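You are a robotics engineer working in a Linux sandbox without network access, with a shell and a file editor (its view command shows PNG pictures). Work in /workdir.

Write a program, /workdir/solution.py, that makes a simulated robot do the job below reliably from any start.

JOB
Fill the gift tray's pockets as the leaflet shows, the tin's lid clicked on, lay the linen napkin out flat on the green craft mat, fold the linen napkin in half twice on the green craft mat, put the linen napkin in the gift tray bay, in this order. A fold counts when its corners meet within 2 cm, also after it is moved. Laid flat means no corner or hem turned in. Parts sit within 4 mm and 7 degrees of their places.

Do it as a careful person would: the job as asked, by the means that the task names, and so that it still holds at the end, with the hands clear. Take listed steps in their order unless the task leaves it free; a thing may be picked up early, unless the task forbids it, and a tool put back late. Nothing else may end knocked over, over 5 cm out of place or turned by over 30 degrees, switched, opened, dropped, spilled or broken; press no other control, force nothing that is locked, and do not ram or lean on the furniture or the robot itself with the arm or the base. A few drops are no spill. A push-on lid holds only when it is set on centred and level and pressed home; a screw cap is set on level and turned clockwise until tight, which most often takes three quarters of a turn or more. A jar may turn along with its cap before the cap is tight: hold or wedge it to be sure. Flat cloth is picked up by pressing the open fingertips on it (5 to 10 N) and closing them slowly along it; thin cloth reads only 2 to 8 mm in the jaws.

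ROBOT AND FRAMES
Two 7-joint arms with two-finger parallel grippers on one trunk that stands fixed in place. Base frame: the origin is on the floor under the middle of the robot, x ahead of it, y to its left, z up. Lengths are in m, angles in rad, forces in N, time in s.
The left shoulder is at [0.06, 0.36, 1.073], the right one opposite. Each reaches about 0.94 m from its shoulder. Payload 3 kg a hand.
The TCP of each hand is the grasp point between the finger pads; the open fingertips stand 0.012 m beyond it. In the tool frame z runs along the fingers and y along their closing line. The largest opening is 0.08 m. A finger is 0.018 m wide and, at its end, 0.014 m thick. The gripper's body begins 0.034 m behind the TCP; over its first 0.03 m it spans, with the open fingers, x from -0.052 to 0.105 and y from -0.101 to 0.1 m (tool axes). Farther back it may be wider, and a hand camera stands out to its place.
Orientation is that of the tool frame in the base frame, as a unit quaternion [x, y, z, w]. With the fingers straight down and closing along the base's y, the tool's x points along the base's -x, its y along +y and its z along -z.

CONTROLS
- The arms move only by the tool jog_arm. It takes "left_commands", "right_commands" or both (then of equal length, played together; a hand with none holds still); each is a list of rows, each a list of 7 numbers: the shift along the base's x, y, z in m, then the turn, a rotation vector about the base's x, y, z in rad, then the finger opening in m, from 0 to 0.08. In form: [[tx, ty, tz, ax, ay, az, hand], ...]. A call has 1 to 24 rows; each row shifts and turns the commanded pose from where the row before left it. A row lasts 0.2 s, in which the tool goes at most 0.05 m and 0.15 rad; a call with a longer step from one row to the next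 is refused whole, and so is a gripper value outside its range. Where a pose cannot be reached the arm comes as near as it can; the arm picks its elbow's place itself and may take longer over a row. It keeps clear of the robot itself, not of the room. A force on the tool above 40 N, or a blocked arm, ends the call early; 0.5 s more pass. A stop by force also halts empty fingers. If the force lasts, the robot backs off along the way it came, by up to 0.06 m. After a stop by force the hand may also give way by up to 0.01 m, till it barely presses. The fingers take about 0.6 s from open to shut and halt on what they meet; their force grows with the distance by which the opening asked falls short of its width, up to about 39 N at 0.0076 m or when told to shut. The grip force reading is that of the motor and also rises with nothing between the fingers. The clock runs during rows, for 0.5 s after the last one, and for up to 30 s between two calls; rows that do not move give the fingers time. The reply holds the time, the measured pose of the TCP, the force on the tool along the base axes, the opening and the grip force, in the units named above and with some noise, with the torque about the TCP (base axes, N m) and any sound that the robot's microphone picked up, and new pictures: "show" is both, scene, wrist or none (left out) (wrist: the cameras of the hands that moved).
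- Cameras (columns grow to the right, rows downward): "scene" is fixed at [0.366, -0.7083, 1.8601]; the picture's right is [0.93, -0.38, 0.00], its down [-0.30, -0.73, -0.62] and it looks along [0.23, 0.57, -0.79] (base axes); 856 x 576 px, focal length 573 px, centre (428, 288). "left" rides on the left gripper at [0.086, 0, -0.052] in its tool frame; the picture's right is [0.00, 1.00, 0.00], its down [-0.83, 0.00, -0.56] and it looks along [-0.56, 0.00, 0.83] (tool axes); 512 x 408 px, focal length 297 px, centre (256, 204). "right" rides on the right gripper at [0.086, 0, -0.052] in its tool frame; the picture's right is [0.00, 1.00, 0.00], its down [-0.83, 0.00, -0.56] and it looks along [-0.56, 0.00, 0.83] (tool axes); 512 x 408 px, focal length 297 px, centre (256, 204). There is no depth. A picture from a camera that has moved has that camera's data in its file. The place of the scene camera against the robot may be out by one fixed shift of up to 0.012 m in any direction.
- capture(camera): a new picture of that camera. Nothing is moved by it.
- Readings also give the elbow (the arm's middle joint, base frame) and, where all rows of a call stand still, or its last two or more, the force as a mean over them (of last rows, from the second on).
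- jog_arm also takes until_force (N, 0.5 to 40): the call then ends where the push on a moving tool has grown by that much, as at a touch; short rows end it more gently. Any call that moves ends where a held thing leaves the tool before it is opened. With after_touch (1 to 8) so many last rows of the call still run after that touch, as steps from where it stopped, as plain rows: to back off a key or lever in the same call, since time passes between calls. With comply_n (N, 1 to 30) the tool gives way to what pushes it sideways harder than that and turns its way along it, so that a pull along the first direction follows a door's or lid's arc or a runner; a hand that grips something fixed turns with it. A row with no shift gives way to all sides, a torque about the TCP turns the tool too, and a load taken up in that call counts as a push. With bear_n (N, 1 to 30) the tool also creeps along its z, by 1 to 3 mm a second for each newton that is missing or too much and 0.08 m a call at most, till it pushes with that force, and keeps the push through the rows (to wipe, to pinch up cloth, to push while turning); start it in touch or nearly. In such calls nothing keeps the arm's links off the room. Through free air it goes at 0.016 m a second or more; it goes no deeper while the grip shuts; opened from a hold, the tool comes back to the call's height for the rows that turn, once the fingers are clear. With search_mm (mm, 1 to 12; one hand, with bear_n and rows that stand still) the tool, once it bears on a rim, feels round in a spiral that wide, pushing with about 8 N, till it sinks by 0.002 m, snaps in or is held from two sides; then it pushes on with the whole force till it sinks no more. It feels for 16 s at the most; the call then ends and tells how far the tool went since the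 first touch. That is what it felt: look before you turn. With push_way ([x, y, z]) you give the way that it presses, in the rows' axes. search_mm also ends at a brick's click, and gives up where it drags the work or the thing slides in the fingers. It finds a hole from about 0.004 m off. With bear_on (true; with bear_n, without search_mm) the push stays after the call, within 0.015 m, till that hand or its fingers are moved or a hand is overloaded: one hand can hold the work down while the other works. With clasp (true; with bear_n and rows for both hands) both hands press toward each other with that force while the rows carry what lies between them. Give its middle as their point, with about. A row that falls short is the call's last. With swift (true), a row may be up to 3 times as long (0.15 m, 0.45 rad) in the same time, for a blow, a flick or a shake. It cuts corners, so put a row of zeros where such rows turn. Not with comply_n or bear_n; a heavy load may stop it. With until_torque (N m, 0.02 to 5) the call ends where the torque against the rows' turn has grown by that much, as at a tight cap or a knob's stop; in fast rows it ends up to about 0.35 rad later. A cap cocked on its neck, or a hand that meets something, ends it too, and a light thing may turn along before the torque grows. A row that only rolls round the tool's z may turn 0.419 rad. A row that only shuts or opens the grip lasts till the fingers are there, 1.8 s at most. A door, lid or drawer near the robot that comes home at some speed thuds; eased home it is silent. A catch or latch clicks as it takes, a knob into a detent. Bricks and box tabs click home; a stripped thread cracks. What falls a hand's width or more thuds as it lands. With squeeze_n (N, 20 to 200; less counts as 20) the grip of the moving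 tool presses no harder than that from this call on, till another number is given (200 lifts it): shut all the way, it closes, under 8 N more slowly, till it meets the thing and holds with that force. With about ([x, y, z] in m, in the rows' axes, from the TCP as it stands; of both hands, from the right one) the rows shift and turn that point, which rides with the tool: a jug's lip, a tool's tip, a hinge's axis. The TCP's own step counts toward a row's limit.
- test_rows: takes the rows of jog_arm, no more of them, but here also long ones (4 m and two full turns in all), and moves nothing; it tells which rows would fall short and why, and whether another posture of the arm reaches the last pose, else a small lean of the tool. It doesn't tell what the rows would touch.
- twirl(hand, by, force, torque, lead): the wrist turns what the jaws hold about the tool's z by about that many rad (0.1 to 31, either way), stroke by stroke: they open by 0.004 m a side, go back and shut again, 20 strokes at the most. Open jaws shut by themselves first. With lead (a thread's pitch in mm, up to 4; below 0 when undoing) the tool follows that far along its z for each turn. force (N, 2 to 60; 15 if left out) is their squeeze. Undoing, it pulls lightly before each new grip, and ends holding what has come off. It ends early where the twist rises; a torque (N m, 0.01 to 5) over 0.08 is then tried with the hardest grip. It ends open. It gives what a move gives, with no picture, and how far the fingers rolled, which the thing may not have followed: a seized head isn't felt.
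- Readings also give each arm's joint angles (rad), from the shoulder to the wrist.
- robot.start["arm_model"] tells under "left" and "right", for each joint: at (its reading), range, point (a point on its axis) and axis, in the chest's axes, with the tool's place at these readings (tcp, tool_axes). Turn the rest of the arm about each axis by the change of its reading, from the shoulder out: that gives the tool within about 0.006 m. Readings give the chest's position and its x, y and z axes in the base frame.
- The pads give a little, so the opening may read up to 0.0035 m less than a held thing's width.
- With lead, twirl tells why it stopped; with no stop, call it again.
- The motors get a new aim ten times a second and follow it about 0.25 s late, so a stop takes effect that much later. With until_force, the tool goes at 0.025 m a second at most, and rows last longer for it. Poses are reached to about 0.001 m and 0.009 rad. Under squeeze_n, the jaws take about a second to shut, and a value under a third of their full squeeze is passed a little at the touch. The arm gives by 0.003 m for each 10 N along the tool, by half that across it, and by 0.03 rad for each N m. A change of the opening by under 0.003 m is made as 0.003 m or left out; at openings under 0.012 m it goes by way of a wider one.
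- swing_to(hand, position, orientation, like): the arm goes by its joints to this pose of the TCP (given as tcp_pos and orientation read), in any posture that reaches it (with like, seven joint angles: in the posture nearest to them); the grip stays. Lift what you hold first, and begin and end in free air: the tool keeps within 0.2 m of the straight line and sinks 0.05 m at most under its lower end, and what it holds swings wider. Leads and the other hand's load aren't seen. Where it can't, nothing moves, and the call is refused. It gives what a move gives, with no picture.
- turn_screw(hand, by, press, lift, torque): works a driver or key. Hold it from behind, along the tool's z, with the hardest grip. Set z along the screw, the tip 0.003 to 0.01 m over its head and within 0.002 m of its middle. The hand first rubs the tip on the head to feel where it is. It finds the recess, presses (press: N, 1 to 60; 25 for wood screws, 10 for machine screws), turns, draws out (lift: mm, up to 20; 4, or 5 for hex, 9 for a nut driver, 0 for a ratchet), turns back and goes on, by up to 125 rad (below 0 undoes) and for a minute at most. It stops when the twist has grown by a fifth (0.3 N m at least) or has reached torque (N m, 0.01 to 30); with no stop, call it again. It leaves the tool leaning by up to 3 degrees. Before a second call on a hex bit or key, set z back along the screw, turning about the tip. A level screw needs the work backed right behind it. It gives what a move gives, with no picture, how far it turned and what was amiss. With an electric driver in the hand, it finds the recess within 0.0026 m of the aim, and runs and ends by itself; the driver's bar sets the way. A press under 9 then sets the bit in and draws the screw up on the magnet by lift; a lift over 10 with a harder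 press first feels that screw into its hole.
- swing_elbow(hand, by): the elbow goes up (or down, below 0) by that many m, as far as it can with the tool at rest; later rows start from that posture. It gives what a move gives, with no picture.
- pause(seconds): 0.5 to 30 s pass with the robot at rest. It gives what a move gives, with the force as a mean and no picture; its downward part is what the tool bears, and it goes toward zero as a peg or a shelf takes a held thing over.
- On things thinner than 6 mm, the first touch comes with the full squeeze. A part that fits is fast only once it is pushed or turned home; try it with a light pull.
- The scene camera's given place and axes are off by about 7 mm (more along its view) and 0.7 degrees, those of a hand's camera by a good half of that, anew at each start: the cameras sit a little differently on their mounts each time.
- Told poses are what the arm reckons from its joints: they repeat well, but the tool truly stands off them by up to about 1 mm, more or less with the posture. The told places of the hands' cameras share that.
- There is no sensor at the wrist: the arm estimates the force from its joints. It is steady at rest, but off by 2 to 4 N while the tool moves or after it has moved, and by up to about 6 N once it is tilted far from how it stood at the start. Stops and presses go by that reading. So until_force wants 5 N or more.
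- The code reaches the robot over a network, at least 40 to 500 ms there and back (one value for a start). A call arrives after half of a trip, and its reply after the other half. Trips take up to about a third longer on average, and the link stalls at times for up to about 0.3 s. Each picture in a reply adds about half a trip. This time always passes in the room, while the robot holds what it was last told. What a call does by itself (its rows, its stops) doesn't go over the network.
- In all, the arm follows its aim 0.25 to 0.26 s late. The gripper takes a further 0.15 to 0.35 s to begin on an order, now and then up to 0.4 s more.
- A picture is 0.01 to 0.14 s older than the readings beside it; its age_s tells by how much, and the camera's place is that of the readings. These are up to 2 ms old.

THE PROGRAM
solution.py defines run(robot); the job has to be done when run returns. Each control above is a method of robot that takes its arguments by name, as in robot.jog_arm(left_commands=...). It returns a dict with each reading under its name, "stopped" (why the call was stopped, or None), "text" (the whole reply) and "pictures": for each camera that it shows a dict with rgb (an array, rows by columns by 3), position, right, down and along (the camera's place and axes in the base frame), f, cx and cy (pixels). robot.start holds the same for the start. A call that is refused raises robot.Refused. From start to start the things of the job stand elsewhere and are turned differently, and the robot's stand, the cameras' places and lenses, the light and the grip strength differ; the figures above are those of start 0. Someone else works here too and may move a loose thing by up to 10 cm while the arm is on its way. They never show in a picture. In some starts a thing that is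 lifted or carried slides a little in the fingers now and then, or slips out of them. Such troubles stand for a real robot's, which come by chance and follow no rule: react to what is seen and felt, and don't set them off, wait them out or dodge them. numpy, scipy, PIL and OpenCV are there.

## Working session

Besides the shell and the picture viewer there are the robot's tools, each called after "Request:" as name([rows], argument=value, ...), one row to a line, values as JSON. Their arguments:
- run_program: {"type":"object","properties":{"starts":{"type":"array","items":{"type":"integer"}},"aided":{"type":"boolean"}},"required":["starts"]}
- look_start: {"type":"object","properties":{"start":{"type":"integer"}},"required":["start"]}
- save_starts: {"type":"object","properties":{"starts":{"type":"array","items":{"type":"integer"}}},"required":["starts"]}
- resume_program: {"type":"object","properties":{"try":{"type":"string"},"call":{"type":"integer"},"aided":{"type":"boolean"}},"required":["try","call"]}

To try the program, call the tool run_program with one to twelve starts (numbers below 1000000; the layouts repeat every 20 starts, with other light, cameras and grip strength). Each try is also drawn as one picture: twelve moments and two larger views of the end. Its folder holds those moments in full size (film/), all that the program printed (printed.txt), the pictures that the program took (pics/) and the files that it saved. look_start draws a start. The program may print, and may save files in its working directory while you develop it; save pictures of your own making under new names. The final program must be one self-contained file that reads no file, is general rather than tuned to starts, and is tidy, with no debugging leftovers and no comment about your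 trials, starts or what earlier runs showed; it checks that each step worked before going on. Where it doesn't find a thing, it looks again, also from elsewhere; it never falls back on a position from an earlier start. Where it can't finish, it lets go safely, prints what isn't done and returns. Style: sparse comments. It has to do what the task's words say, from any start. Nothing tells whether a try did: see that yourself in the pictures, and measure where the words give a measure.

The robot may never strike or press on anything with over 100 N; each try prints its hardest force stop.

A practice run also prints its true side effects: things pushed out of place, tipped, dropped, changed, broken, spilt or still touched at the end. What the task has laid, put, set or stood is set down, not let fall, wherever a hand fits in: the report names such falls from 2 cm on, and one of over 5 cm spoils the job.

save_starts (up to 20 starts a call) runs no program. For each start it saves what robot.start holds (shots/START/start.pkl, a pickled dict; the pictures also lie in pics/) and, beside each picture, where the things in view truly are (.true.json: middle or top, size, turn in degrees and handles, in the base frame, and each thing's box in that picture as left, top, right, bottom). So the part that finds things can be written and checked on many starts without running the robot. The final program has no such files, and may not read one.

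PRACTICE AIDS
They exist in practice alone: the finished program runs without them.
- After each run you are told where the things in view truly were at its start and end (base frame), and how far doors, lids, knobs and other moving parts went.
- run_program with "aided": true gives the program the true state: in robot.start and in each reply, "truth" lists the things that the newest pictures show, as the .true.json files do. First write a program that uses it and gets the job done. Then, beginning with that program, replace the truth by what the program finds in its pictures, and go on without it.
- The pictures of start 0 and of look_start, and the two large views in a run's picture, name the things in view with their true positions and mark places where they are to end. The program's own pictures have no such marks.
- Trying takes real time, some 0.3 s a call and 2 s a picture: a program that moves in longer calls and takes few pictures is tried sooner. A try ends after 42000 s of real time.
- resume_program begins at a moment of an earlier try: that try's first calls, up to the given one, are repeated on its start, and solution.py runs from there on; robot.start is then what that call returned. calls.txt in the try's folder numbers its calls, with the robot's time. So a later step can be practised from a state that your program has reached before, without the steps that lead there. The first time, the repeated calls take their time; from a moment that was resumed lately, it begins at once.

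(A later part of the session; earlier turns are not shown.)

```bash
cd /workdir && ls && wc -l src/*.py && cat b.sh && cat src/core.py
```

```text
__pycache__
an1.py
an2.py
an3.py
an4.py
an5.py
b.sh
lg.sh
mock.py
mockdir
mont.py
pics
runs
shots
solution.py
src
start0
t_col.py
t_col2.py
t_dbg.py
t_dim.py
t_dim2.py
t_geo.py
t_out.py
t_p.py
t_see.py
tools.py
v
   471 src/cloth.py
   291 src/cloth_old.py
   383 src/cloth_v2.py
   436 src/cloth_v3.py
   271 src/core.py
    49 src/dbg.py
   147 src/see_cloth.py
   195 src/see_tray.py
   271 src/tray.py
    46 src/x0.py
    23 src/x1.py
    64 src/x10.py
    25 src/x11.py
    23 src/x12.py
    51 src/x13.py
    13 src/x14.py
    21 src/x15.py
    16 src/x16.py
    70 src/x17.py
    30 src/x18.py
    12 src/x19.py
    49 src/x2.py
     4 src/x20.py
   105 src/x3.py
    34 src/x4.py
    25 src/x5.py
     7 src/x6.py
    57 src/x7.py
    44 src/x8.py
    37 src/x9.py
    52 src/xc.py
    61 src/xlib.py
    92 src/xlib2.py
    25 src/xlib3.py
  3500 total
#!/bin/bash
cd /workdir/src; cat core.py see_cloth.py see_tray.py tray.py cloth.py dbg.py xlib3.py $1.py > ../solution.py; python3 -m py_compile ../solution.py
"""Packs the gift tray, then lays out, folds and stows the napkin."""
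import itertools

import cv2
import numpy as np
from scipy import ndimage
from scipy.optimize import least_squares
from scipy.spatial.transform import Rotation as Rot

HANDS = ("left", "right")
BENCH = 0.74
TIPS = 0.012
OPEN = 0.08
SQUARE = np.pi / 2
DOWN = Rot.from_quat([0, 1, 0, 0])
UP = np.array([0.0, 0.0, 1.0])
CAMERA_AT = np.array([0.086, 0.0, -0.052])
SHOULDER = {"left": np.array([0.06, 0.36, 1.073]), "right": np.array([0.06, -0.36, 1.073])}
norm = np.linalg.norm


class Trouble(Exception):
    """A step did not work."""


# ---------------------------------------------------------------- geometry

def unit(v):
    v = np.asarray(v, float)
    return v / max(norm(v), 1e-12)


def heading(angle):
    return np.array([np.cos(angle), np.sin(angle)])


def bearing(v):
    return float(np.arctan2(v[1], v[0]))


def across(v):
    return np.array([-v[1], v[0]])


def wrap(angle, period=2 * np.pi):
    return (angle + period / 2) % period - period / 2


def at(xy, z):
    return np.array([xy[0], xy[1], z], float)


def upright(yaw=0.0, lean=0.0):
    """Fingers down, the camera behind the heading yaw, fingertips swung ahead by lean."""
    return Rot.from_euler("z", yaw) * Rot.from_euler("y", -lean) * DOWN


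def radial(hand, xy):
    return bearing(np.asarray(xy)[:2] - SHOULDER[hand][:2])


def stretch(hand, pos, rot):
    """Distance from the shoulder to the wrist."""
    z = rot.apply(UP)
    v = np.asarray(pos) - 0.207 * z - SHOULDER[hand]
    axial = v @ z
    return float(np.hypot(axial, norm(v - axial * z) - 0.088))


def wrist_room(hand, xy, yaw):
    """Angle left to the nearer stop of the last joint; yaw is not wrapped."""
    turn = (yaw - radial(hand, xy)) * (1 if hand == "left" else -1)
    return min(2.07 - turn, turn + 3.64)


def reaching(hand, pos, wanted):
    """The orientation nearest to the wanted one that the arm reaches comfortably."""
    side = at(across(heading(radial(hand, pos))), 0.0)
    tried = []
    for lean in sorted(np.radians(np.arange(-30, 76, 2)), key=abs):
        tried.append(Rot.from_rotvec(-lean * side) * wanted)
        if 0.27 <= stretch(hand, pos, tried[-1]) <= 0.69:
            return tried[-1]
    return min(tried, key=lambda rot: abs(stretch(hand, pos, rot) - 0.5))


def in_reach(hand, pos):
    return stretch(hand, pos, reaching(hand, pos, DOWN)) <= 0.692


def easy_yaw(hand, xy, yaw, period=np.pi, turn=0.0):
    """The equivalent yaw that suits the wrist best, also after a further turn."""
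    return min((yaw + k * period for k in range(-4, 5)), key=lambda y: abs(y + turn / 2 - radial(hand, xy))
               + 30 * max(0.0, 0.3 - min(wrist_room(hand, xy, y), wrist_room(hand, xy, y + turn))))


class View:
    """A picture with the pose of its camera."""

    def __init__(self, picture, mount=None, opening=OPEN):
        self.rgb = np.asarray(picture["rgb"])
        self.light = np.log(cv2.GaussianBlur(self.rgb.astype(np.float32), (0, 0), 0.7) + 4)
        self.told = np.array(picture["position"], float), Rot.from_matrix(
            np.array([picture["right"], picture["down"], picture["along"]], float).T).as_matrix()
        self.f, self.centre = picture["f"], np.array([picture["cx"], picture["cy"]]) - 0.5
        self.size = self.rgb.shape[1::-1]
        self.opening, self.clear = opening, self.unhidden(opening)
        self.correct(np.zeros(6) if mount is None else mount)

    def unhidden(self, opening):
        """One where neither the hand's own fingers nor the picture's border are near."""
        mask = np.zeros(self.size[::-1], np.uint8)
        mask[3:-3, 3:-3] = 1
        axes = np.array([[0, 1, 0], [-0.829, 0, -0.559], [-0.559, 0, 0.829]])
        for side in (-1, 1):
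            box = np.array([[x, side * (opening / 2 + y), z] for x in (-0.013, 0.013) for y, z in
                            ((-0.002, 0.014), (0.018, 0.014), (-0.002, -0.034), (0.036, -0.034))])
            q = (box - CAMERA_AT) @ axes.T
            cv2.fillConvexPoly(mask, cv2.convexHull(np.int32(q[:, :2] / q[:, 2:] * self.f + self.centre)), 0)
        return np.float32(mask)

    def correct(self, mount):
        pos, axes = self.told
        self.pos = pos + axes @ mount[:3]
        self.axes = axes @ Rot.from_rotvec(mount[3:]).as_matrix()

    def project(self, points):
        q = (np.asarray(points, float) - self.pos) @ self.axes
        return q[..., :2] / np.maximum(q[..., 2:], 1e-4) * self.f + self.centre

    def ray(self, pixels):
        q = (np.asarray(pixels, float) - self.centre) / self.f
        return np.concatenate([q, np.ones_like(q[..., :1])], -1) @ self.axes.T

    def on_plane(self, pixels, z):
        d = self.ray(pixels)
        return self.pos + d * (z - self.pos[2]) / np.minimum(d[..., 2:], -1e-6)

    def sample(self, image, pixels):
        p = np.asarray(pixels, np.float32)
        grid = p.reshape(-1, p.shape[-2], 2)
        out = cv2.remap(image, grid[..., 0], grid[..., 1], cv2.INTER_LINEAR, borderValue=0)
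        return out.reshape(p.shape[:-1] + image.shape[2:])


class Chart:
    """A level raster over the bench: columns run along x, rows along y."""

    def __init__(self, middle, half, step):
        self.step = step
        self.origin = np.asarray(middle, float)[:2] - half
        n = np.round(2 * np.broadcast_to(half, 2) / step).astype(int) + 1
        self.xy = self.origin + step * np.stack(np.meshgrid(np.arange(n[0]), np.arange(n[1])), -1)

    def draw(self, view, image, z):
        points = np.concatenate([self.xy, np.full(self.xy.shape[:2] + (1,), z)], -1)
        return view.sample(image, view.project(points))

    def world(self, cells):
        return self.origin + self.step * np.asarray(cells, float)

    def cell(self, xy):
        return (np.asarray(xy, float) - self.origin) / self.step


# ---------------------------------------------------------------- the robot

class Rig:
    """Both arms, moved through absolute poses."""

    def __init__(self, robot):
        self.robot = robot
        self.state = dict(robot.start)
        self.grip = {h: OPEN for h in HANDS}
        self.mount = {h: np.zeros(6) for h in HANDS}
        self.heard = ""
        dbg_init(self)  #DBG
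        self.aim = {h: (self.pos(h), self.rot(h)) for h in HANDS}

    def call(self, control, **arguments):
        reply = getattr(self.robot, control)(**arguments)
        self.state.update(reply)
        self.heard += "".join(line for line in reply["text"].lower().splitlines() if "sound" in line or "heard" in line)
        dbg_call(self, control, arguments, reply)  #DBG
        return reply

    def pos(self, hand):
        return np.array(self.state[hand + "_tcp_pos"], float)

    def rot(self, hand):
        return Rot.from_quat(self.state[hand + "_orientation"])

    def force(self, hand):
        return np.array(self.state[hand + "_contact_force"], float)

    def width(self, hand):
        return float(self.state[hand + "_grip_width"])

    def joints(self, hand):
        return np.array(self.state[hand + "_joint angles"], float)

    def yaw(self, hand):
        """The hand's yaw, unwrapped the way its last joint stands."""
        y = self.rot(hand).apply([0, 1, 0])
        rough = radial(hand, self.pos(hand)) + self.joints(hand)[6] * (1 if hand == "left" else -1)
        return rough + wrap(bearing(y) - np.pi / 2 - rough)

    def look(self, hand):
        return View(self.call("capture", camera=hand)["pictures"][hand], self.mount[hand], self.width(hand))

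    def play(self, rows, **options):
        """Sends rows in as many calls as needed; returns why they stopped, or None."""
        for first in range(0, len(next(iter(rows.values()))), 24):
            batch = {h: np.array(r[first:first + 24], float) for h, r in rows.items()}
            stopped = self.call("jog_arm", **{h + "_commands": r.tolist() for h, r in batch.items()}, **options)["stopped"]
            for h, r in batch.items():
                pos, rot = self.aim[h]
                for row in r:
                    pos, rot = pos + row[:3], Rot.from_rotvec(row[3:6]) * rot
                self.aim[h] = pos, rot
                if not stopped and (norm(pos - self.pos(h)) > 0.014 or (rot * self.rot(h).inv()).magnitude() > 0.12):
                    stopped = "fell short"
                    log("FELL SHORT", h, pos)  #DBG
            if stopped:
                self.aim.update({h: (self.pos(h), self.rot(h)) for h in rows})
                return stopped
        return None

    def settle(self, *hands):
        """At rest in free air, the measured pose is the commanded one."""
        self.aim.update({h: (self.pos(h), self.rot(h)) for h in hands})

    def travel(self, *stations, pace=0.048, **options):
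        """Each station maps hands to (position, orientation, opening); None keeps a value."""
        hands = [h for h in HANDS if any(h in s for s in stations)]
        now = dict(self.aim)
        rows = {h: [] for h in hands}
        for station in stations:
            steps = {}
            for h in hands:
                pos, rot, grip = (*station.get(h, ()), None, None, None)[:3]
                pos = now[h][0] if pos is None else np.asarray(pos, float)
                rot = now[h][1] if rot is None else rot
                if grip is not None:
                    self.grip[h] = float(np.clip(grip, 0.0, OPEN))
                steps[h] = np.r_[pos - now[h][0], (rot * now[h][1].inv()).as_rotvec()]
                now[h] = pos, rot
            need = max(max(norm(s[:3]) / station.get("pace", pace), norm(s[3:]) / 0.145) for s in steps.values())
            n = max(int(np.ceil(need)), station.get("rows", 1))
            for h in hands:
                rows[h] += [np.r_[steps[h] / n, self.grip[h]]] * n
        return self.play(rows, **options)

    def route(self, hand, pos, yaw, lean=None, grip=None):
        """Stations of a straight move in which the wrist turns the way its joint allows."""
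        start, pos, yaw0 = self.pos(hand), np.asarray(pos, float), self.yaw(hand)
        goal = reaching(hand, pos, upright(yaw)) if lean is None else upright(yaw, lean)
        tilt0 = (upright(yaw0).inv() * self.rot(hand)).as_rotvec()
        tilt1 = (upright(yaw).inv() * goal).as_rotvec()
        n = int(np.ceil(abs(yaw - yaw0) / 1.4)) or 1
        return [{hand: (start + t * (pos - start),
                        upright(yaw0 + t * (yaw - yaw0)) * Rot.from_rotvec(tilt0 + t * (tilt1 - tilt0)), grip)}
                for t in np.arange(1, n + 1) / n]

    def go(self, hand, pos=None, rot=None, grip=None, **options):
        return self.travel({hand: (pos, rot, grip)}, **options)


def viewpoint(camera, yaw, lean):
    """Where the TCP is when the hand's camera is at this place."""
    return np.asarray(camera, float) - upright(yaw, lean).apply(CAMERA_AT)
```

```bash
cd /workdir && cat src/tray.py && cat src/x20.py && cat src/dbg.py
```

```text
# ---------------------------------------------------------------- filling the tray

CRUISE = 0.815
SEATS = {TIN: (None, RIM, FLOOR), CUP: (None, RIM, FLOOR), MATCHBOX: (None, RIM, FLOOR), VIAL: (None, RIM, FLOOR),
         LID: (TIN, FLOOR + 0.04, FLOOR + 0.03), CANDLE: (CUP, FLOOR + 0.034, FLOOR + 0.004)}


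def clearance(points, pos, rot, opening):
    """How far the tops of standing things are from the gripper's fingers and body."""
    x, y, z = rot.inv().apply(points - pos).T
    y = np.abs(y)
    boxes = [(np.abs(x) - 0.011, y - opening / 2 - 0.014 - 0.3 * np.clip(0.005 - z, 0, 0.04), z - TIPS),
             (np.abs(x) - 0.036, y - 0.101, z + 0.034), (np.abs(x - 0.0265) - 0.0785, y - 0.05, z + 0.034)]
    return min((norm(np.maximum(b, 0), axis=0) + np.minimum(np.max(b, axis=0), 0)).min() for b in map(np.array, boxes))


class Packer:
    """The right hand's work on the tray."""

    def __init__(self, rig):
        self.rig, self.rim, self.wood = rig, None, None
        self.loose, self.seated, self.clutter = {}, {}, np.zeros((0, 3))

    @property
    def tray(self):
        return Frame(self.rim[:2], self.rim[5], TRAY)

    # ------------------------------------------------------------ looking

    def view_at(self, hand, pos, yaw, lean=None):
        rig = self.rig
        while lean is not None and not 0.24 < stretch(hand, pos, upright(yaw, lean)) < 0.68:
            pos = pos + at(heading(radial(hand, pos)), 0) * (0.01 if stretch(hand, pos, upright(yaw, lean)) < 0.4 else -0.01)
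        rig.travel(*rig.route(hand, pos, yaw, lean))
        return rig.look(hand)

    def view_down(self, hand, xy, height):
        lean = np.radians(-25)
        return self.view_at(hand, viewpoint(at(xy, BENCH + height), 0.0, lean), 0.0, lean)

    def find_tray(self):
        before = [] if self.rim is None else [(self.rim[:2], 0.45)]
        for xy, height in before + [((0.48, -0.18), 0.54), ((0.5, 0.05), 0.54), ((0.5, -0.42), 0.54), ((0.6, -0.1), 0.45)]:
            view = self.view_down("right", xy, height)
            rim = locate_tray(view)
            if rim is not None:
                self.rim = rim
                return view
        raise Trouble("the tray was not found")

    def calibrate(self, hand, views, slack):
        """Finds how the camera really sits on the hand, from views of the tray from several sides."""
        x, share = fit(POCKETS, views, self.rim, slack, (12, 8, 5, 3, 2, 2), np.zeros(6))
        log("calibrated", hand, x, share)  #DBG
        if share < 0.7:
            raise Trouble(f"the {hand} camera's views of the tray do not agree")
        self.rig.mount[hand] = x[6:]
        return x[:6]

    def prepare(self):
        rig = self.rig
        rig.go("left", [0.45, 0.5, 1.05])
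        views = [self.find_tray()]
        for x, turn in ((0.08, 1.4), (0.03, 0.0), (0.0, -1.1)):
            xy = self.tray.world([x, ROW])
            views.append(self.view_at("right", at(xy, 0.9), radial("right", xy) + turn))
        overviews = self.overviews()
        self.rim = self.calibrate("right", views + overviews, LEVEL)
        self.take_stock(overviews)
        rig.travel(*rig.route("right", at(self.tray.world([0.03, -0.4]), 0.95), 0.0))
        xy = self.tray.world([0.05, 0.03])
        self.calibrate("left", [self.view_at("left", at(xy, 0.92), radial("left", xy) + turn) for turn in (0.8, -0.9)]
                       + [self.view_down("left", self.tray.world([0, 0.1]), 0.42)], np.zeros(6))
        rig.travel(*rig.route("left", at(self.tray.world([0.1, 0.55]), 1.1), 0.0))

    def overviews(self):
        return [self.view_down("right", self.tray.world(xy), 0.36) for xy in ([0.09, -0.17], [0.0, -0.3])]

    def take_stock(self, views):
        """Notes where the loose parts stand and what else could be in the hand's way."""
        tray, view = self.tray, views[0]
        chart = Chart(tray.world([0.03, -0.26]), 0.09, 0.004)
        self.wood = np.median(tints(chart.draw(view, view.light, BENCH)).reshape(-1, 3), 0)
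        self.loose = {}
        for part in sorted(set(PARTS) - set(self.seated), key=(LID, TIN, CANDLE, MATCHBOX, CUP, VIAL).index):
            pose = part.locate(views, self.wood, Frame(tray.world([0.04, -0.2]), tray.yaw, (0.22, 0.24)), self.others(part).values())
            dbg_part("stock", part, pose)  #DBG
            if pose is not None:
                self.loose[part] = pose
        chart, points = Chart(tray.world([0.08, -0.25]), 0.36, 0.01), []
        for view in views:
            tint = tints(chart.draw(view, view.light, BENCH + 0.03)) - self.wood
            red_or_blue = (tint[..., 0] > 0.36) | ((tint[..., 0] < -0.3) & (tint[..., 1] < -0.38))
            xy = chart.xy[ndimage.binary_opening(red_or_blue & (chart.draw(view, view.clear, BENCH + 0.03) > 0.99))]
            points += [at(p, BENCH + 0.06) for p in xy if not tray.holds(p) and all(norm(p - o[:2]) > 0.05 for o in self.loose.values())]
        strip = np.array([[at(tray.world([x, y]), BENCH) for y in np.arange(-0.3, -0.09, 0.01)] for x in np.arange(0.15, 0.36, 0.005)])
        bench = views[0].sample(wooden(views[0], self.wood), views[0].project(strip)).mean(1)
        edge = strip[np.flatnonzero(np.r_[1, bench] > 0.4).max().clip(0, len(strip) - 1), 0]
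        log("leaflet", edge, "clutter", len(points))  #DBG
        points += [edge + at(np.array([0.5 * z, y]) @ tray.axes, z) for y in np.arange(-0.12, 0.32, 0.02) for z in np.arange(0.02, 0.2, 0.02)]
        self.clutter = np.array(points)

    def others(self, part):
        return {p: pose for p, pose in (self.loose | self.seated).items() if p is not part}

    def follow_tray(self, view):
        """Takes up a small shift of the tray; tells whether it is still there."""
        contours = [c for c, part in zip(POCKETS, (None, MATCHBOX, VIAL, TIN, CUP)) if part not in self.seated]
        rim, share = fit(contours, [view], self.rim, [0.002, 0.002, 0, 0, 0, 0.01], (6, 4, 2))
        log("tray", (rim[:6] - self.rim) * 1000, share)  #DBG
        return share > 0.35

    # ------------------------------------------------------------ moves

    def move(self, *stations, **options):
        stopped = self.rig.travel(*stations, **options)
        if stopped:
            raise Trouble(f"a move ended early: {stopped}")

    def strain(self, pos, yaw, lean, opening, obstacles):
        """How unsuitable a pose of the hand is."""
        rot = upright(yaw, lean)
        reach = [stretch("right", at(pos, z), rot) for z in (pos[2], 0.86)]
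        if wrist_room("right", pos, yaw) < 0.25 or min(reach) < 0.188 or max(reach) > 0.692:
            return 1e4
        return ((max(0.018 - clearance(obstacles, pos, rot, opening), 0) / 0.005) ** 2 + (max(0.25 - min(reach), 0) / 0.03) ** 2
                + ((yaw - radial("right", pos)) / 1.6) ** 2 + (lean / 0.25) ** 2)

    def plan(self, part, pose, goal):
        """The hand's height over the part's foot, its lean, its yaws at both places and the width that it grips."""
        obstacles = np.vstack([self.clutter] + [placed(o, p.outline(p.height)) for p, o in self.others(part).items()])
        rim = [at(self.tray.world(TRAY * s), RIM) for t in np.linspace(-1, 1, 25) for s in ((t, -1), (1, t), (-1, t))]
        yaws = np.radians(np.arange(-180, 271, 15 if part.round else 90))
        options = []
        for lean in np.radians([0, -10, 10, -20, 20, -28]):
            above = part.clear + TIPS * np.cos(lean) + 0.009 * abs(np.sin(lean))
            for side in (0,) if part.round else (0, 1):
                width, chosen = 2 * part.half[1 - side], []
                for place, gap, near in ((pose, 0.02, np.vstack([obstacles, rim])), (goal, 0.008, obstacles)):
                    turns = yaws if part.round else yaws[side::2] + wrap(place[5], np.pi)
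                    chosen.append(min((self.strain(place[:3] + UP * above, yaw, lean, width + gap, near), yaw) for yaw in turns))
                options.append((chosen[0][0] + chosen[1][0] + side, above, lean, chosen[0][1], chosen[1][1], width))
        log("plan", part.name, np.array(min(options)))  #DBG
        if min(options)[0] >= 1e4:
            raise Trouble(f"the {part.name} is out of reach")
        return min(options)[1:]

    def carry(self, pos, yaw, lean, grip=None):
        """Goes over the standing things, swinging wide of the shoulder."""
        rig = self.rig
        start, yaw0 = rig.pos("right"), rig.yaw("right")
        tilt = (upright(yaw0, lean).inv() * rig.rot("right")).as_rotvec()
        stations = []
        for t in np.arange(1, 7) / 6:
            place, turn = start + t * (pos - start), yaw0 + t * (yaw - yaw0)
            rot = upright(turn, lean) * Rot.from_rotvec(tilt * (1 - t))
            while t < 1 and stretch("right", place, rot) < 0.22:
                place = place + at(heading(radial("right", place)), 0) * 0.01
            stations.append({"right": (place, rot, grip)})
        self.move(*stations, pace=0.035)

    def in_hand(self, part, view, near):
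        """The part's pose in the hand's own axes, as the view shows it."""
        pos, rot = self.rig.pos("right"), self.rig.rot("right")
        pose, share = part.fit([view], pose_of(pos + rot.apply(near[0]), rot * near[1]), LOOSE, (16, 10, 5, 3, 3))
        log("in hand", part.name, share, np.degrees(pose[3:6]))  #DBG
        dbg_part("hand", part, pose)  #DBG
        if share < 0.45:
            raise Trouble(f"the {part.name} is not between the fingers")
        return self.to_hand(pose)

    def to_hand(self, pose):
        back = self.rig.rot("right").inv()
        return back.apply(pose[:3] - self.rig.pos("right")), back * attitude(pose)

    def goal(self, part):
        base, _, floor = SEATS[part]
        xy = self.tray.world(part.pocket) if base is None else self.seated[base][:2]
        return np.r_[xy, floor, 0, 0, self.rim[5] + SQUARE]

    def take(self, part):
        rig, known = self.rig, self.loose[part]
        above, lean, yaw, yaw_there, width = self.plan(part, known, self.goal(part))
        self.carry(at(known, max(CRUISE + 0.03, BENCH + above + 0.07)), yaw, lean, min(width + 0.022, OPEN))
        pose, share = part.fit([rig.look("right")], known, LEVEL, (14, 8, 4, 2))
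        log("refind", part.name, share)  #DBG
        dbg_part("near", part, pose)  #DBG
        if share < 0.6:
            raise Trouble(f"the {part.name} has moved")
        rot = upright(yaw + pose[5] - known[5], lean)
        self.move({"right": (at(pose, BENCH + part.height + 0.025), rot)})
        self.move({"right": (at(pose, BENCH + above),)}, until_force=9)
        if abs(self.in_hand(part, rig.look("right"), self.to_hand(pose))[0][1]) > 0.005:
            raise Trouble(f"the {part.name} has moved")
        self.move({"right": (None, None, 0.0)}, squeeze_n=part.squeeze)
        if abs(rig.width("right") - width) > 0.005:
            raise Trouble(f"the {part.name} was not gripped")
        foot, turn = self.to_hand(pose)
        held = foot * [1, 0, 1], turn
        shown = self.in_hand(part, rig.look("right"), held)
        self.move({"right": (at(pose, CRUISE + above),)}, pace=0.025)
        self.carry(at(self.goal(part), CRUISE + above), yaw_there, lean)
        return held, shown

    def slid(self, part, view, held, shown):
        """The hold as it is now: the one that was taken, changed by what the view shows to have changed."""
        now = self.in_hand(part, view, shown)
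        middle = UP * part.height / 2
        shift, turn = now[0] + now[1].apply(middle) - shown[0] - shown[1].apply(middle), now[1] * shown[1].inv()
        log("slid", shift * 1000, np.degrees(turn.as_rotvec()))  #DBG
        shift = shift if norm(shift) > 0.0012 else np.zeros(3)
        turned = turn * held[1] if turn.magnitude() > 0.03 else held[1]
        return held[0] + held[1].apply(middle) + shift - turned.apply(middle), turned

    def aim(self, part, held, z):
        """The hand's pose that has the held part upright over its place, with its foot at z."""
        rot, goal = self.rig.rot("right"), self.goal(part)
        pose = pose_of(np.zeros(3), rot * held[1])
        rot = Rot.from_rotvec([0, 0, 0 if part.round else wrap(goal[5] - pose[5], np.pi)]) * Rot.from_rotvec(at(-pose[3:5], 0)) * rot
        return at(goal, z) - rot.apply(held[0]), rot

    def put(self, part, taken, shown):
        rig, (_, mouth, floor) = self.rig, SEATS[part]
        for z in (mouth + 0.006, mouth + 0.003):
            view = rig.look("right")
            self.follow_tray(view)
            held = self.slid(part, view, taken, shown)
            self.move({"right": self.aim(part, held, z)}, pace=0.02)
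        rig.travel({"right": (rig.aim["right"][0] - UP * (z - floor + 0.006),)}, pace=0.004, until_force=12)
        log("landed", rig.pos("right") + rig.rot("right").apply(held[0]), self.goal(part)[:3])  #DBG
        rig.look("right"); dbg_part("set", part, self.goal(part))  #DBG
        if part is LID:
            rig.travel({"right": (rig.pos("right") - UP * 0.02,)}, pace=0.002, until_force=25)
            log("pressed", rig.pos("right") + rig.rot("right").apply(held[0]))  #DBG
            rig.look("right"); dbg_part("set", part, self.goal(part))  #DBG
        rig.go("right", grip=min(rig.width("right") + 0.012, OPEN))
        self.move({"right": (at(rig.pos("right"), 0.87),)}, pace=0.025)
        view = rig.look("right")
        pose, share = part.fit([view], self.goal(part), [0.003, 0.003, 0, 0, 0, 0.1])
        log("seated", part.name, share, (pose - self.goal(part)) * 1000)  #DBG
        dbg_part("seated", part, pose)  #DBG
        self.follow_tray(view)
        self.seated[part] = pose
        del self.loose[part]
        if part is LID:
            rig.travel({"right": (at(pose, 0.815), upright(rig.yaw("right")), 0.0)})
            rig.travel({"right": (at(pose, 0.79),)}, pace=0.002, until_force=32); rig.look("right"); dbg_part("set", part, self.goal(part))  #DBG
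            rig.travel({"right": (at(pose, 0.86),)})

    def fill(self):
        rig = self.rig
        for part in PARTS:
            for _ in range(4):
                tag(part.name)  #DBG
                try:
                    if part not in self.loose:
                        raise Trouble(f"the {part.name} was not found")
                    self.put(part, *self.take(part))
                    break
                except Trouble as trouble:
                    log("TROUBLE", trouble); print("!", part.name, str(trouble)[-70:-45] if "early" in str(trouble) else trouble, end="; ")  #DBG
                    rig.look("right")  #DBG
                    if rig.grip["right"] == 0 and rig.width("right") > 0.005 and rig.state["right_finger_force"] > 5:
                        raise
                    rig.go("right", at(rig.pos("right"), 0.88), grip=max(rig.grip["right"], 0.03))
                    rig.go("right", grip=OPEN)
                    self.take_stock(self.overviews())
            else:
                raise Trouble(f"the {part.name} could not be put in its place")
@guarded
def run(robot):
    rig = Rig(robot); packer = Packer(rig); tag('prep'); packer.prepare(); packer.fill(); print('filled')
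    tag('end'); packer.view_down('right', packer.tray.world([0, ROW]), 0.22)


# ---------------------------------------------------------------- development only
import time, json, traceback
np.set_printoptions(precision=4, suppress=True, linewidth=200)
_T0 = time.time()
_LOG = open('log.txt', 'w')
_PICS = open('pics.jsonl', 'w')
TRUTH = {}
TAG = ['']
def log(*a):
    print(*a, file=_LOG); _LOG.flush()
def tag(s):
    TAG[0] = s; log('##', s)
def _truth(reply):
    for t in reply.get('truth', []) or []:
        TRUTH[t['name']] = t
def dbg_init(rig):
    _truth(rig.robot.start); rig.ncall = 0
    if 'left_tcp_pos' not in rig.state:
        rig.call('pause', seconds=0.5)
    for h in HANDS:
        rig.grip[h] = 0.0 if rig.state[h + '_finger_force'] > 3 else min(OPEN, rig.width(h))
def dbg_call(rig, control, arguments, reply):
    rig.ncall += 1
    _truth(reply)
    for c, p in (reply.get('pictures') or {}).items():
        n = [t for t in reply.get('truth', []) or [] if t['name'] == 'linen napkin']
        print(json.dumps(dict(call=rig.ncall, cam=c, tag=TAG[0], truth=reply.get('truth'), mount=list(rig.mount.get(c, np.zeros(6))),
              state={k: v for k, v in rig.state.items() if k.startswith(c + '_')})), file=_PICS); _PICS.flush()
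        log(f"{rig.ncall} pic {c}", *([n[0]["own_corners"], n[0]["lies_open"], n[0]["top_z"]] if n and TAG[0] not in NAMES and TAG[0] != "prep" else []))
    if 't' in reply:
        hs = [h for h in HANDS if h + '_commands' in arguments or arguments.get('hand') == h] or HANDS
        opts = {k: v for k, v in arguments.items() if not k.endswith('_commands')}
        extra = [l for l in reply['text'].splitlines() if not l.startswith(('t:', 'left_', 'right_', 'chest', 'left joints allow', 'right joints allow'))]
        log(f"{rig.ncall} t{reply['t']:.1f} w{time.time() - _T0:.0f} {control[:3]}", opts or '',
            *[f"{h[0].upper()} {reply[h + '_tcp_pos']} F{reply[h + '_contact_force']} g{reply[h + '_grip_width']} {reply[h + '_finger_force']}N q{[round(x, 2) for x in reply[h + '_joint angles']]}" for h in hs], *extra)
def own(rig=None):
    return np.array(TRUTH['linen napkin']['own_corners'])
KEYS={0: [0.5045, 0.2239, 1.0019, 0.4455, -0.7401, 1.0078], 1: [0.4825, 0.0552, 1.001, 0.4407, -0.2865, 1.0281], 2: [0.5672, 0.1374, 1.0884, 0.4096, -0.3438, 1.0205], 3: [0.5424, 0.433, 1.0233, 0.4055, -0.0625, 1.0859], 4: [0.6522, 0.1412, 1.0043, 0.4503, -0.3028, 1.0163], 5: [0.5143, 0.1981, 1.0829, 0.4838, -0.2006, 1.0265], 6: [0.608, 0.1616, 1.0622, 0.5004, -0.2942, 0.9942], 7: [0.4968, 0.1637, 1.0355, 0.5921, -0.22, 1.0062], 8: [0.6512, 0.2378, 1.0629, 0.5819, -0.2793, 0.9965], 9: [0.6437, 0.1803, 1.0487, 0.4988, -0.2137, 0.9944], 10: [0.4718, 0.2329, 0.9857, 0.5518, -0.1617, 1.0091], 11: [0.4782, 0.2186, 1.0223, 0.5694, -0.2033, 0.9887], 12: [0.5613, 0.2581, 1.0586, 0.5896, -0.2763, 1.0504], 13: [0.5546, 0.3562, 0.9852, 0.6297, -0.1465, 0.9944], 14: [0.568, 0.2035, 1.0897, 0.6045, -0.2814, 0.995], 15: [0.6053, 0.1941, 1.0828, 0.4809, -0.2229, 1.0728], 16: [0.6344, 0.2862, 1.0479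, 0.4961, -0.2771, 1.0092], 17: [0.5786, 0.2273, 1.0855, 0.5713, -0.245, 1.069], 18: [0.602, 0.3055, 1.054, 0.5494, -0.2562, 1.0914], 19: [0.4819, 0.0565, 1.0174, 0.5727, -0.3296, 1.0744]}
def which(robot):
    v = np.array(robot.start['left_tcp_pos'] + robot.start['right_tcp_pos'])
    return min(KEYS, key=lambda k: np.abs(v - KEYS[k]).sum())
NAMES=dict(tin='candle tin',cup='votive cup',lid='tin lid',candle='votive candle',matchbox='matchbox',vial='sealed scent vial')
def dbg_part(what, part, pose):
    t = TRUTH.get(NAMES[part.name])
    if t is None or pose is None: return log(what, part.name, pose, t and t['centre'])
    c = placed(pose, [[0, 0, part.height / 2]])[0]
    log(what, part.name, 'err', ((c - t['centre']) * 1000).round(1), 'true', t['centre'], t['foot_top_z'], 'tilt', t['tilt'], '' if part.round else round(float(np.degrees(wrap(pose[5] - np.radians(t['yaw']), np.pi))), 1))
```

```bash
cd /workdir && cat src/see_tray.py
```

```text
# ---------------------------------------------------------------- seeing the tray and its parts

RIM = 0.768
FLOOR = 0.752
TRAY = np.array([0.113, 0.152])
BAY = np.array([0.0, 0.037])
ROW = -0.1113
DARK, TEAL, PURPLE, RED = np.array([(-1, -1, -1), (-3, 1.5, 1.5), (0, -3, 3), (3, -3, 0)]) / 3
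LEVEL = np.array([0.02, 0.02, 0, 0, 0, 0.2])
LOOSE = np.array([0.004, 0.004, 0.004, 0.03, 0.03, 0.05])


def ring(radius, z, xy=(0, 0)):
    return np.array([at(xy + radius * heading(a), z) for a in np.arange(48) * np.pi / 24])


def oblong(half, z, xy=(0, 0)):
    return np.array([at(xy + np.multiply(half, s), z) for s in ((1, 1), (-1, 1), (-1, -1), (1, -1))])


def attitude(pose):
    """A pose is the place of a thing's foot, its tilt about x and y, and its yaw."""
    return Rot.from_rotvec([pose[3], pose[4], 0]) * Rot.from_rotvec([0, 0, pose[5]])


def pose_of(foot, rot):
    axis = rot.apply(UP)
    tilt = unit(np.cross(UP, axis)) * np.arccos(np.clip(axis[2], -1, 1))
    return np.r_[foot, tilt[:2], (Rot.from_rotvec(-tilt) * rot).as_rotvec()[2]]


def placed(pose, points):
    return attitude(pose).apply(points) + pose[:3]


class Contour:
    """One level ring, or the silhouette of several. Its inside has more of the colour than its outside."""

    def __init__(self, colour, *rings, bevel=0.0, count=48):
        self.colour, self.points = np.float32(colour), np.vstack(rings)
        self.solid, self.bevel, self.count = len(rings) > 1, bevel, count

    def trace(self, view, pose):
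        loop = self.points
        if self.solid:
            loop = loop[cv2.convexHull(np.float32(view.project(placed(pose, loop))), returnPoints=False).ravel()]
        loop = np.vstack([loop, loop[:1]])
        path = np.r_[0, np.cumsum(norm(np.diff(loop, axis=0), axis=1))]
        marks = (np.arange(self.count) + 0.5) / self.count * path[-1]
        return [np.stack([np.interp(marks + d, path, c) for c in loop.T], 1) for d in (0, 1e-4)]

    def seek(self, view, pose, span):
        """Points of the contour, its normals there, the edges found along these, and how many points are in view."""
        points, ahead = self.trace(view, pose)
        pixels = view.project(placed(pose, points))
        along = view.project(placed(pose, ahead)) - pixels
        along /= np.maximum(norm(along, axis=1, keepdims=True), 1e-9)
        normal = along[:, ::-1] * [1, -1]
        outer = view.project(placed(pose, points + 0.01 * (points - self.points.mean(0)))) - pixels
        normal *= np.sign(np.sum(normal * outer, 1, keepdims=True))
        sunk = points + self.bevel * (np.cross(UP, ahead - points) / 1e-4 - 1.25 * UP)
        twin = np.minimum(np.sum((view.project(placed(pose, sunk)) - pixels) * normal, 1, keepdims=True), 0)
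        offsets = np.arange(-span, span + 0.1, 0.25)

        def shade(shift):
            places = pixels[:, None] + (offsets + shift)[..., None] * normal[:, None]
            return sum(view.sample(view.light, places + k * along[:, None]) for k in (-1.5, 0, 1.5)) @ self.colour / 3

        step = sum(np.sqrt(np.maximum(shade(shift - 0.7) - shade(shift + 0.7), 0)) for shift in (0, twin)) / 2
        best = np.argmax(step * (1 - 0.15 * (offsets / span) ** 2), axis=1)
        in_view = view.sample(view.clear, pixels[None])[0] > 0.99
        found = in_view & (step[np.arange(self.count), best] > 0.24) & (np.abs(offsets[best]) < span)
        return points[found], normal[found], (pixels + offsets[best, None] * normal)[found], in_view.sum()


def fit(contours, views, pose, slack, spans=(8, 5, 3, 2), mount=None):
    """Moves the pose, and the camera's mount if one is given, till the contours lie on edges. Also tells the share that does."""
    slack = np.r_[slack, np.repeat([0.003, 0.005], 3) * (mount is not None)]
    first, free = np.r_[pose, np.zeros(6)], np.flatnonzero(slack)
    x = np.r_[pose, np.zeros(6) if mount is None else mount]

    def misses(x):
        if mount is not None:
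            for view in views:
                view.correct(x[6:])
        return np.concatenate([np.sum((v.project(placed(x, p)) - edges) * n, 1) for v, p, n, edges, _ in marks if len(p)])

    for span in spans:
        marks = [(view, *contour.seek(view, x, span)) for view in views for contour in contours]
        if sum(len(m[1]) for m in marks) < 10:
            return x, 0.0
        for width in (span / 2, span / 4, 0.5):
            miss = misses(x)
            slopes = np.stack([(misses(x + 1e-3 * slack * (np.arange(12) == i)) - miss) / 1e-3 for i in free], 1)
            weighted = slopes.T / (width ** 2 + miss ** 2)
            x[free] -= slack[free] * np.linalg.solve(weighted @ slopes + np.eye(len(free)), weighted @ miss + (x - first)[free] / slack[free])
    expected = max(sum(m[4] for m in marks), 0.45 * sum(c.count for c in contours))
    allowed = max(1.0, 0.0006 * views[0].f / norm(views[0].pos - x[:3]))
    return x, float(np.sum(np.abs(misses(x)) < allowed) / expected)


def tints(light):
    return np.stack([light[..., 0] - light[..., 1], light[..., 1] - light[..., 2], light.mean(-1)], -1)


def wooden(view, wood):
    return np.float32(np.all(np.abs(tints(view.light) - wood) < [0.1, 0.11, 0.8], axis=-1))


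class Part:
    """Size and looks of a part; heights count from its foot, tints from the bench's wood."""

    def __init__(self, name, half, height, contours, patch, tint, spread, pocket, clear, squeeze=200):
        self.name, self.half, self.height, self.contours = name, np.broadcast_to(half, 2), height, contours
        self.patch, self.tint, self.spread = patch, np.array(tint), np.array(spread)
        self.pocket, self.clear, self.squeeze = np.array([pocket, ROW]), clear, squeeze
        self.round = np.ndim(half) == 0

    def outline(self, z):
        return ring(self.half[0], z)[::3] if self.round else np.vstack([oblong(self.half * [k, 1], z) for k in (1, 0.35)])

    def fit(self, views, pose, slack=LEVEL, spans=(8, 5, 3, 2)):
        x, share = fit(self.contours, views, pose, np.r_[slack[:5], slack[5] * (not self.round)], spans)
        return x[:6], share

    def likeness(self, view, wood):
        return np.float32(np.exp(-np.sum(((tints(view.light) - wood - self.tint) / self.spread) ** 2, -1))) * view.clear

    def candidates(self, view, wood, zone):
        """The places in the zone where the picture shows most of this part's patch of colour."""
        inner, outer, z = self.patch
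        chart = Chart(zone.centre, np.abs(zone.axes).T @ zone.half + 0.05, 0.002)
        radii = chart.step * np.hypot(*np.mgrid[-22:23, -22:23])
        patch, round_it = (inner <= radii) & (radii <= outer), np.abs(radii - max(outer, self.half[0]) - 0.008) < 0.004
        like = chart.draw(view, self.likeness(view, wood), BENCH + z)
        like = like if self.round else ndimage.grey_closing(like, 8)
        score = cv2.filter2D(like, -1, patch / patch.sum() - 0.5 * round_it / round_it.sum())
        score -= 0.4 * cv2.dilate(cv2.blur(like, (4, 4)), np.uint8(round_it))
        score *= cv2.filter2D(chart.draw(view, wooden(view, wood), BENCH + z), -1, round_it / round_it.sum())
        peaks = (score == ndimage.maximum_filter(score, 13)) & (score > 0.03) & zone.holds(chart.xy)
        return sorted(zip(score[peaks], map(tuple, chart.xy[peaks])), reverse=True)[:5]

    def locate(self, views, wood, zone, taken=()):
        """The pose of the part upright on the bench, or None."""
        best, found = 0.0, None
        for view in views:
            for score, xy in self.candidates(view, wood, zone):
                for yaw in [0.0] if self.round else np.arange(6) * np.pi / 6:
                    pose, share = self.fit([view], [*xy, BENCH, 0, 0, yaw])
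                    if share > 0.6 and all(norm(pose[:2] - other[:2]) > 0.02 for other in taken):
                        if len(views) > 1:
                            pose, share = self.fit(views, pose, LEVEL, (3, 2))
                        if share > 0.6 and share + 0.3 * score > best:
                            best, found = share + 0.3 * score, pose
        return found


TIN = Part("tin", 0.026, 0.04, [Contour(TEAL, ring(0.0234, 0.04))],
           (0, 0.022, 0.039), (-0.68, -0.32, -0.25), (0.25, 0.15, 0.7), 0.012, 0.019)
CUP = Part("cup", 0.0265, 0.034, [Contour((0, 0, 1), ring(0.0266, 0.0337)), Contour(DARK, ring(0.0222, 0.033))],
           (0.022, 0.026, 0.034), (-0.12, -0.2, 0.3), (0.14, 0.14, 0.35), 0.0798, 0.0185)
LID = Part("lid", 0.0285, 0.012, [Contour(TEAL, ring(0.0281, 0), ring(0.0282, 0.0116))],
           (0, 0.027, 0.01), (-0.95, -0.3, -0.27), (0.25, 0.15, 0.7), 0.012, 0.002)
CANDLE = Part("candle", 0.022, 0.05, [Contour(PURPLE, ring(0.0193, 0), ring(0.0221, 0.0457))],
              (0, 0.02, 0.04), (0.12, -0.77, 0), (0.25, 0.3, 0.9), 0.0798, 0.032)
MATCHBOX = Part("matchbox", (0.0265, 0.0075), 0.036, [Contour(RED, oblong((0.0263, 0.0073), 0), oblong((0.0263, 0.0073), 0.0356))],
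                (0, 0.02, 0.022), (0.95, -0.12, -0.6), (0.5, 0.25, 0.9), -0.0906, 0.02, 20)
VIAL = Part("vial", 0.0135, 0.062, [Contour((-1, 0, 0), ring(0.0084, 0.047), ring(0.0085, 0.0615), count=36),
                                    Contour((0, -0.5, -0.5), ring(0.013, 0.034), ring(0.0128, 0.04), count=24)],
            (0, 0.008, 0.06), (-0.12, -0.26, -0.95), (0.22, 0.17, 0.45), -0.0477, 0.022)
PARTS = TIN, CUP, LID, CANDLE, MATCHBOX, VIAL
POCKETS = [Contour(DARK, oblong((0.1063, 0.1086), 0, BAY), count=96),
           Contour(DARK, oblong((0.0104, 0.0292), 0, MATCHBOX.pocket), bevel=0.002, count=32),
           Contour(DARK, ring(0.0163, 0, VIAL.pocket), bevel=0.002, count=24),
           Contour(DARK, ring(0.0287, 0, TIN.pocket), bevel=0.002, count=36),
           Contour(DARK, ring(0.0292, 0, CUP.pocket), bevel=0.002, count=36)]


def locate_tray(view):
    """The pose of the tray's rim, or None."""
    chart = Chart(view.on_plane(view.centre, RIM), 0.5, 0.004)
    seen = chart.draw(view, view.clear, RIM)
    brown = chart.draw(view, np.clip(tints(view.light)[..., 0], 0.15, 0.42) - 0.28, RIM) * seen
    patch, guesses = Chart((0, 0), 0.22, chart.step), []
    for yaw in np.radians(np.arange(-90, 90, 5)):
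        box = Frame((0, 0), yaw, TRAY)
        inside, round_it = box.holds(patch.xy), box.holds(patch.xy, -0.02) & ~box.holds(patch.xy)
        score = cv2.filter2D(brown, -1, inside / inside.sum() - round_it / round_it.sum(), borderType=cv2.BORDER_CONSTANT)
        guesses.append((score.max(), *chart.xy.reshape(-1, 2)[score.argmax()], yaw))
    fits = [fit(POCKETS, [view], [x, y, RIM, 0, 0, yaw + turn], LEVEL, (10, 7, 5, 3, 2))
            for _, x, y, yaw in sorted(guesses)[-3:] for turn in (0, np.pi)]
    pose, share = max(fits, key=lambda f: f[1])
    return pose[:6] if share > 0.6 else None
```

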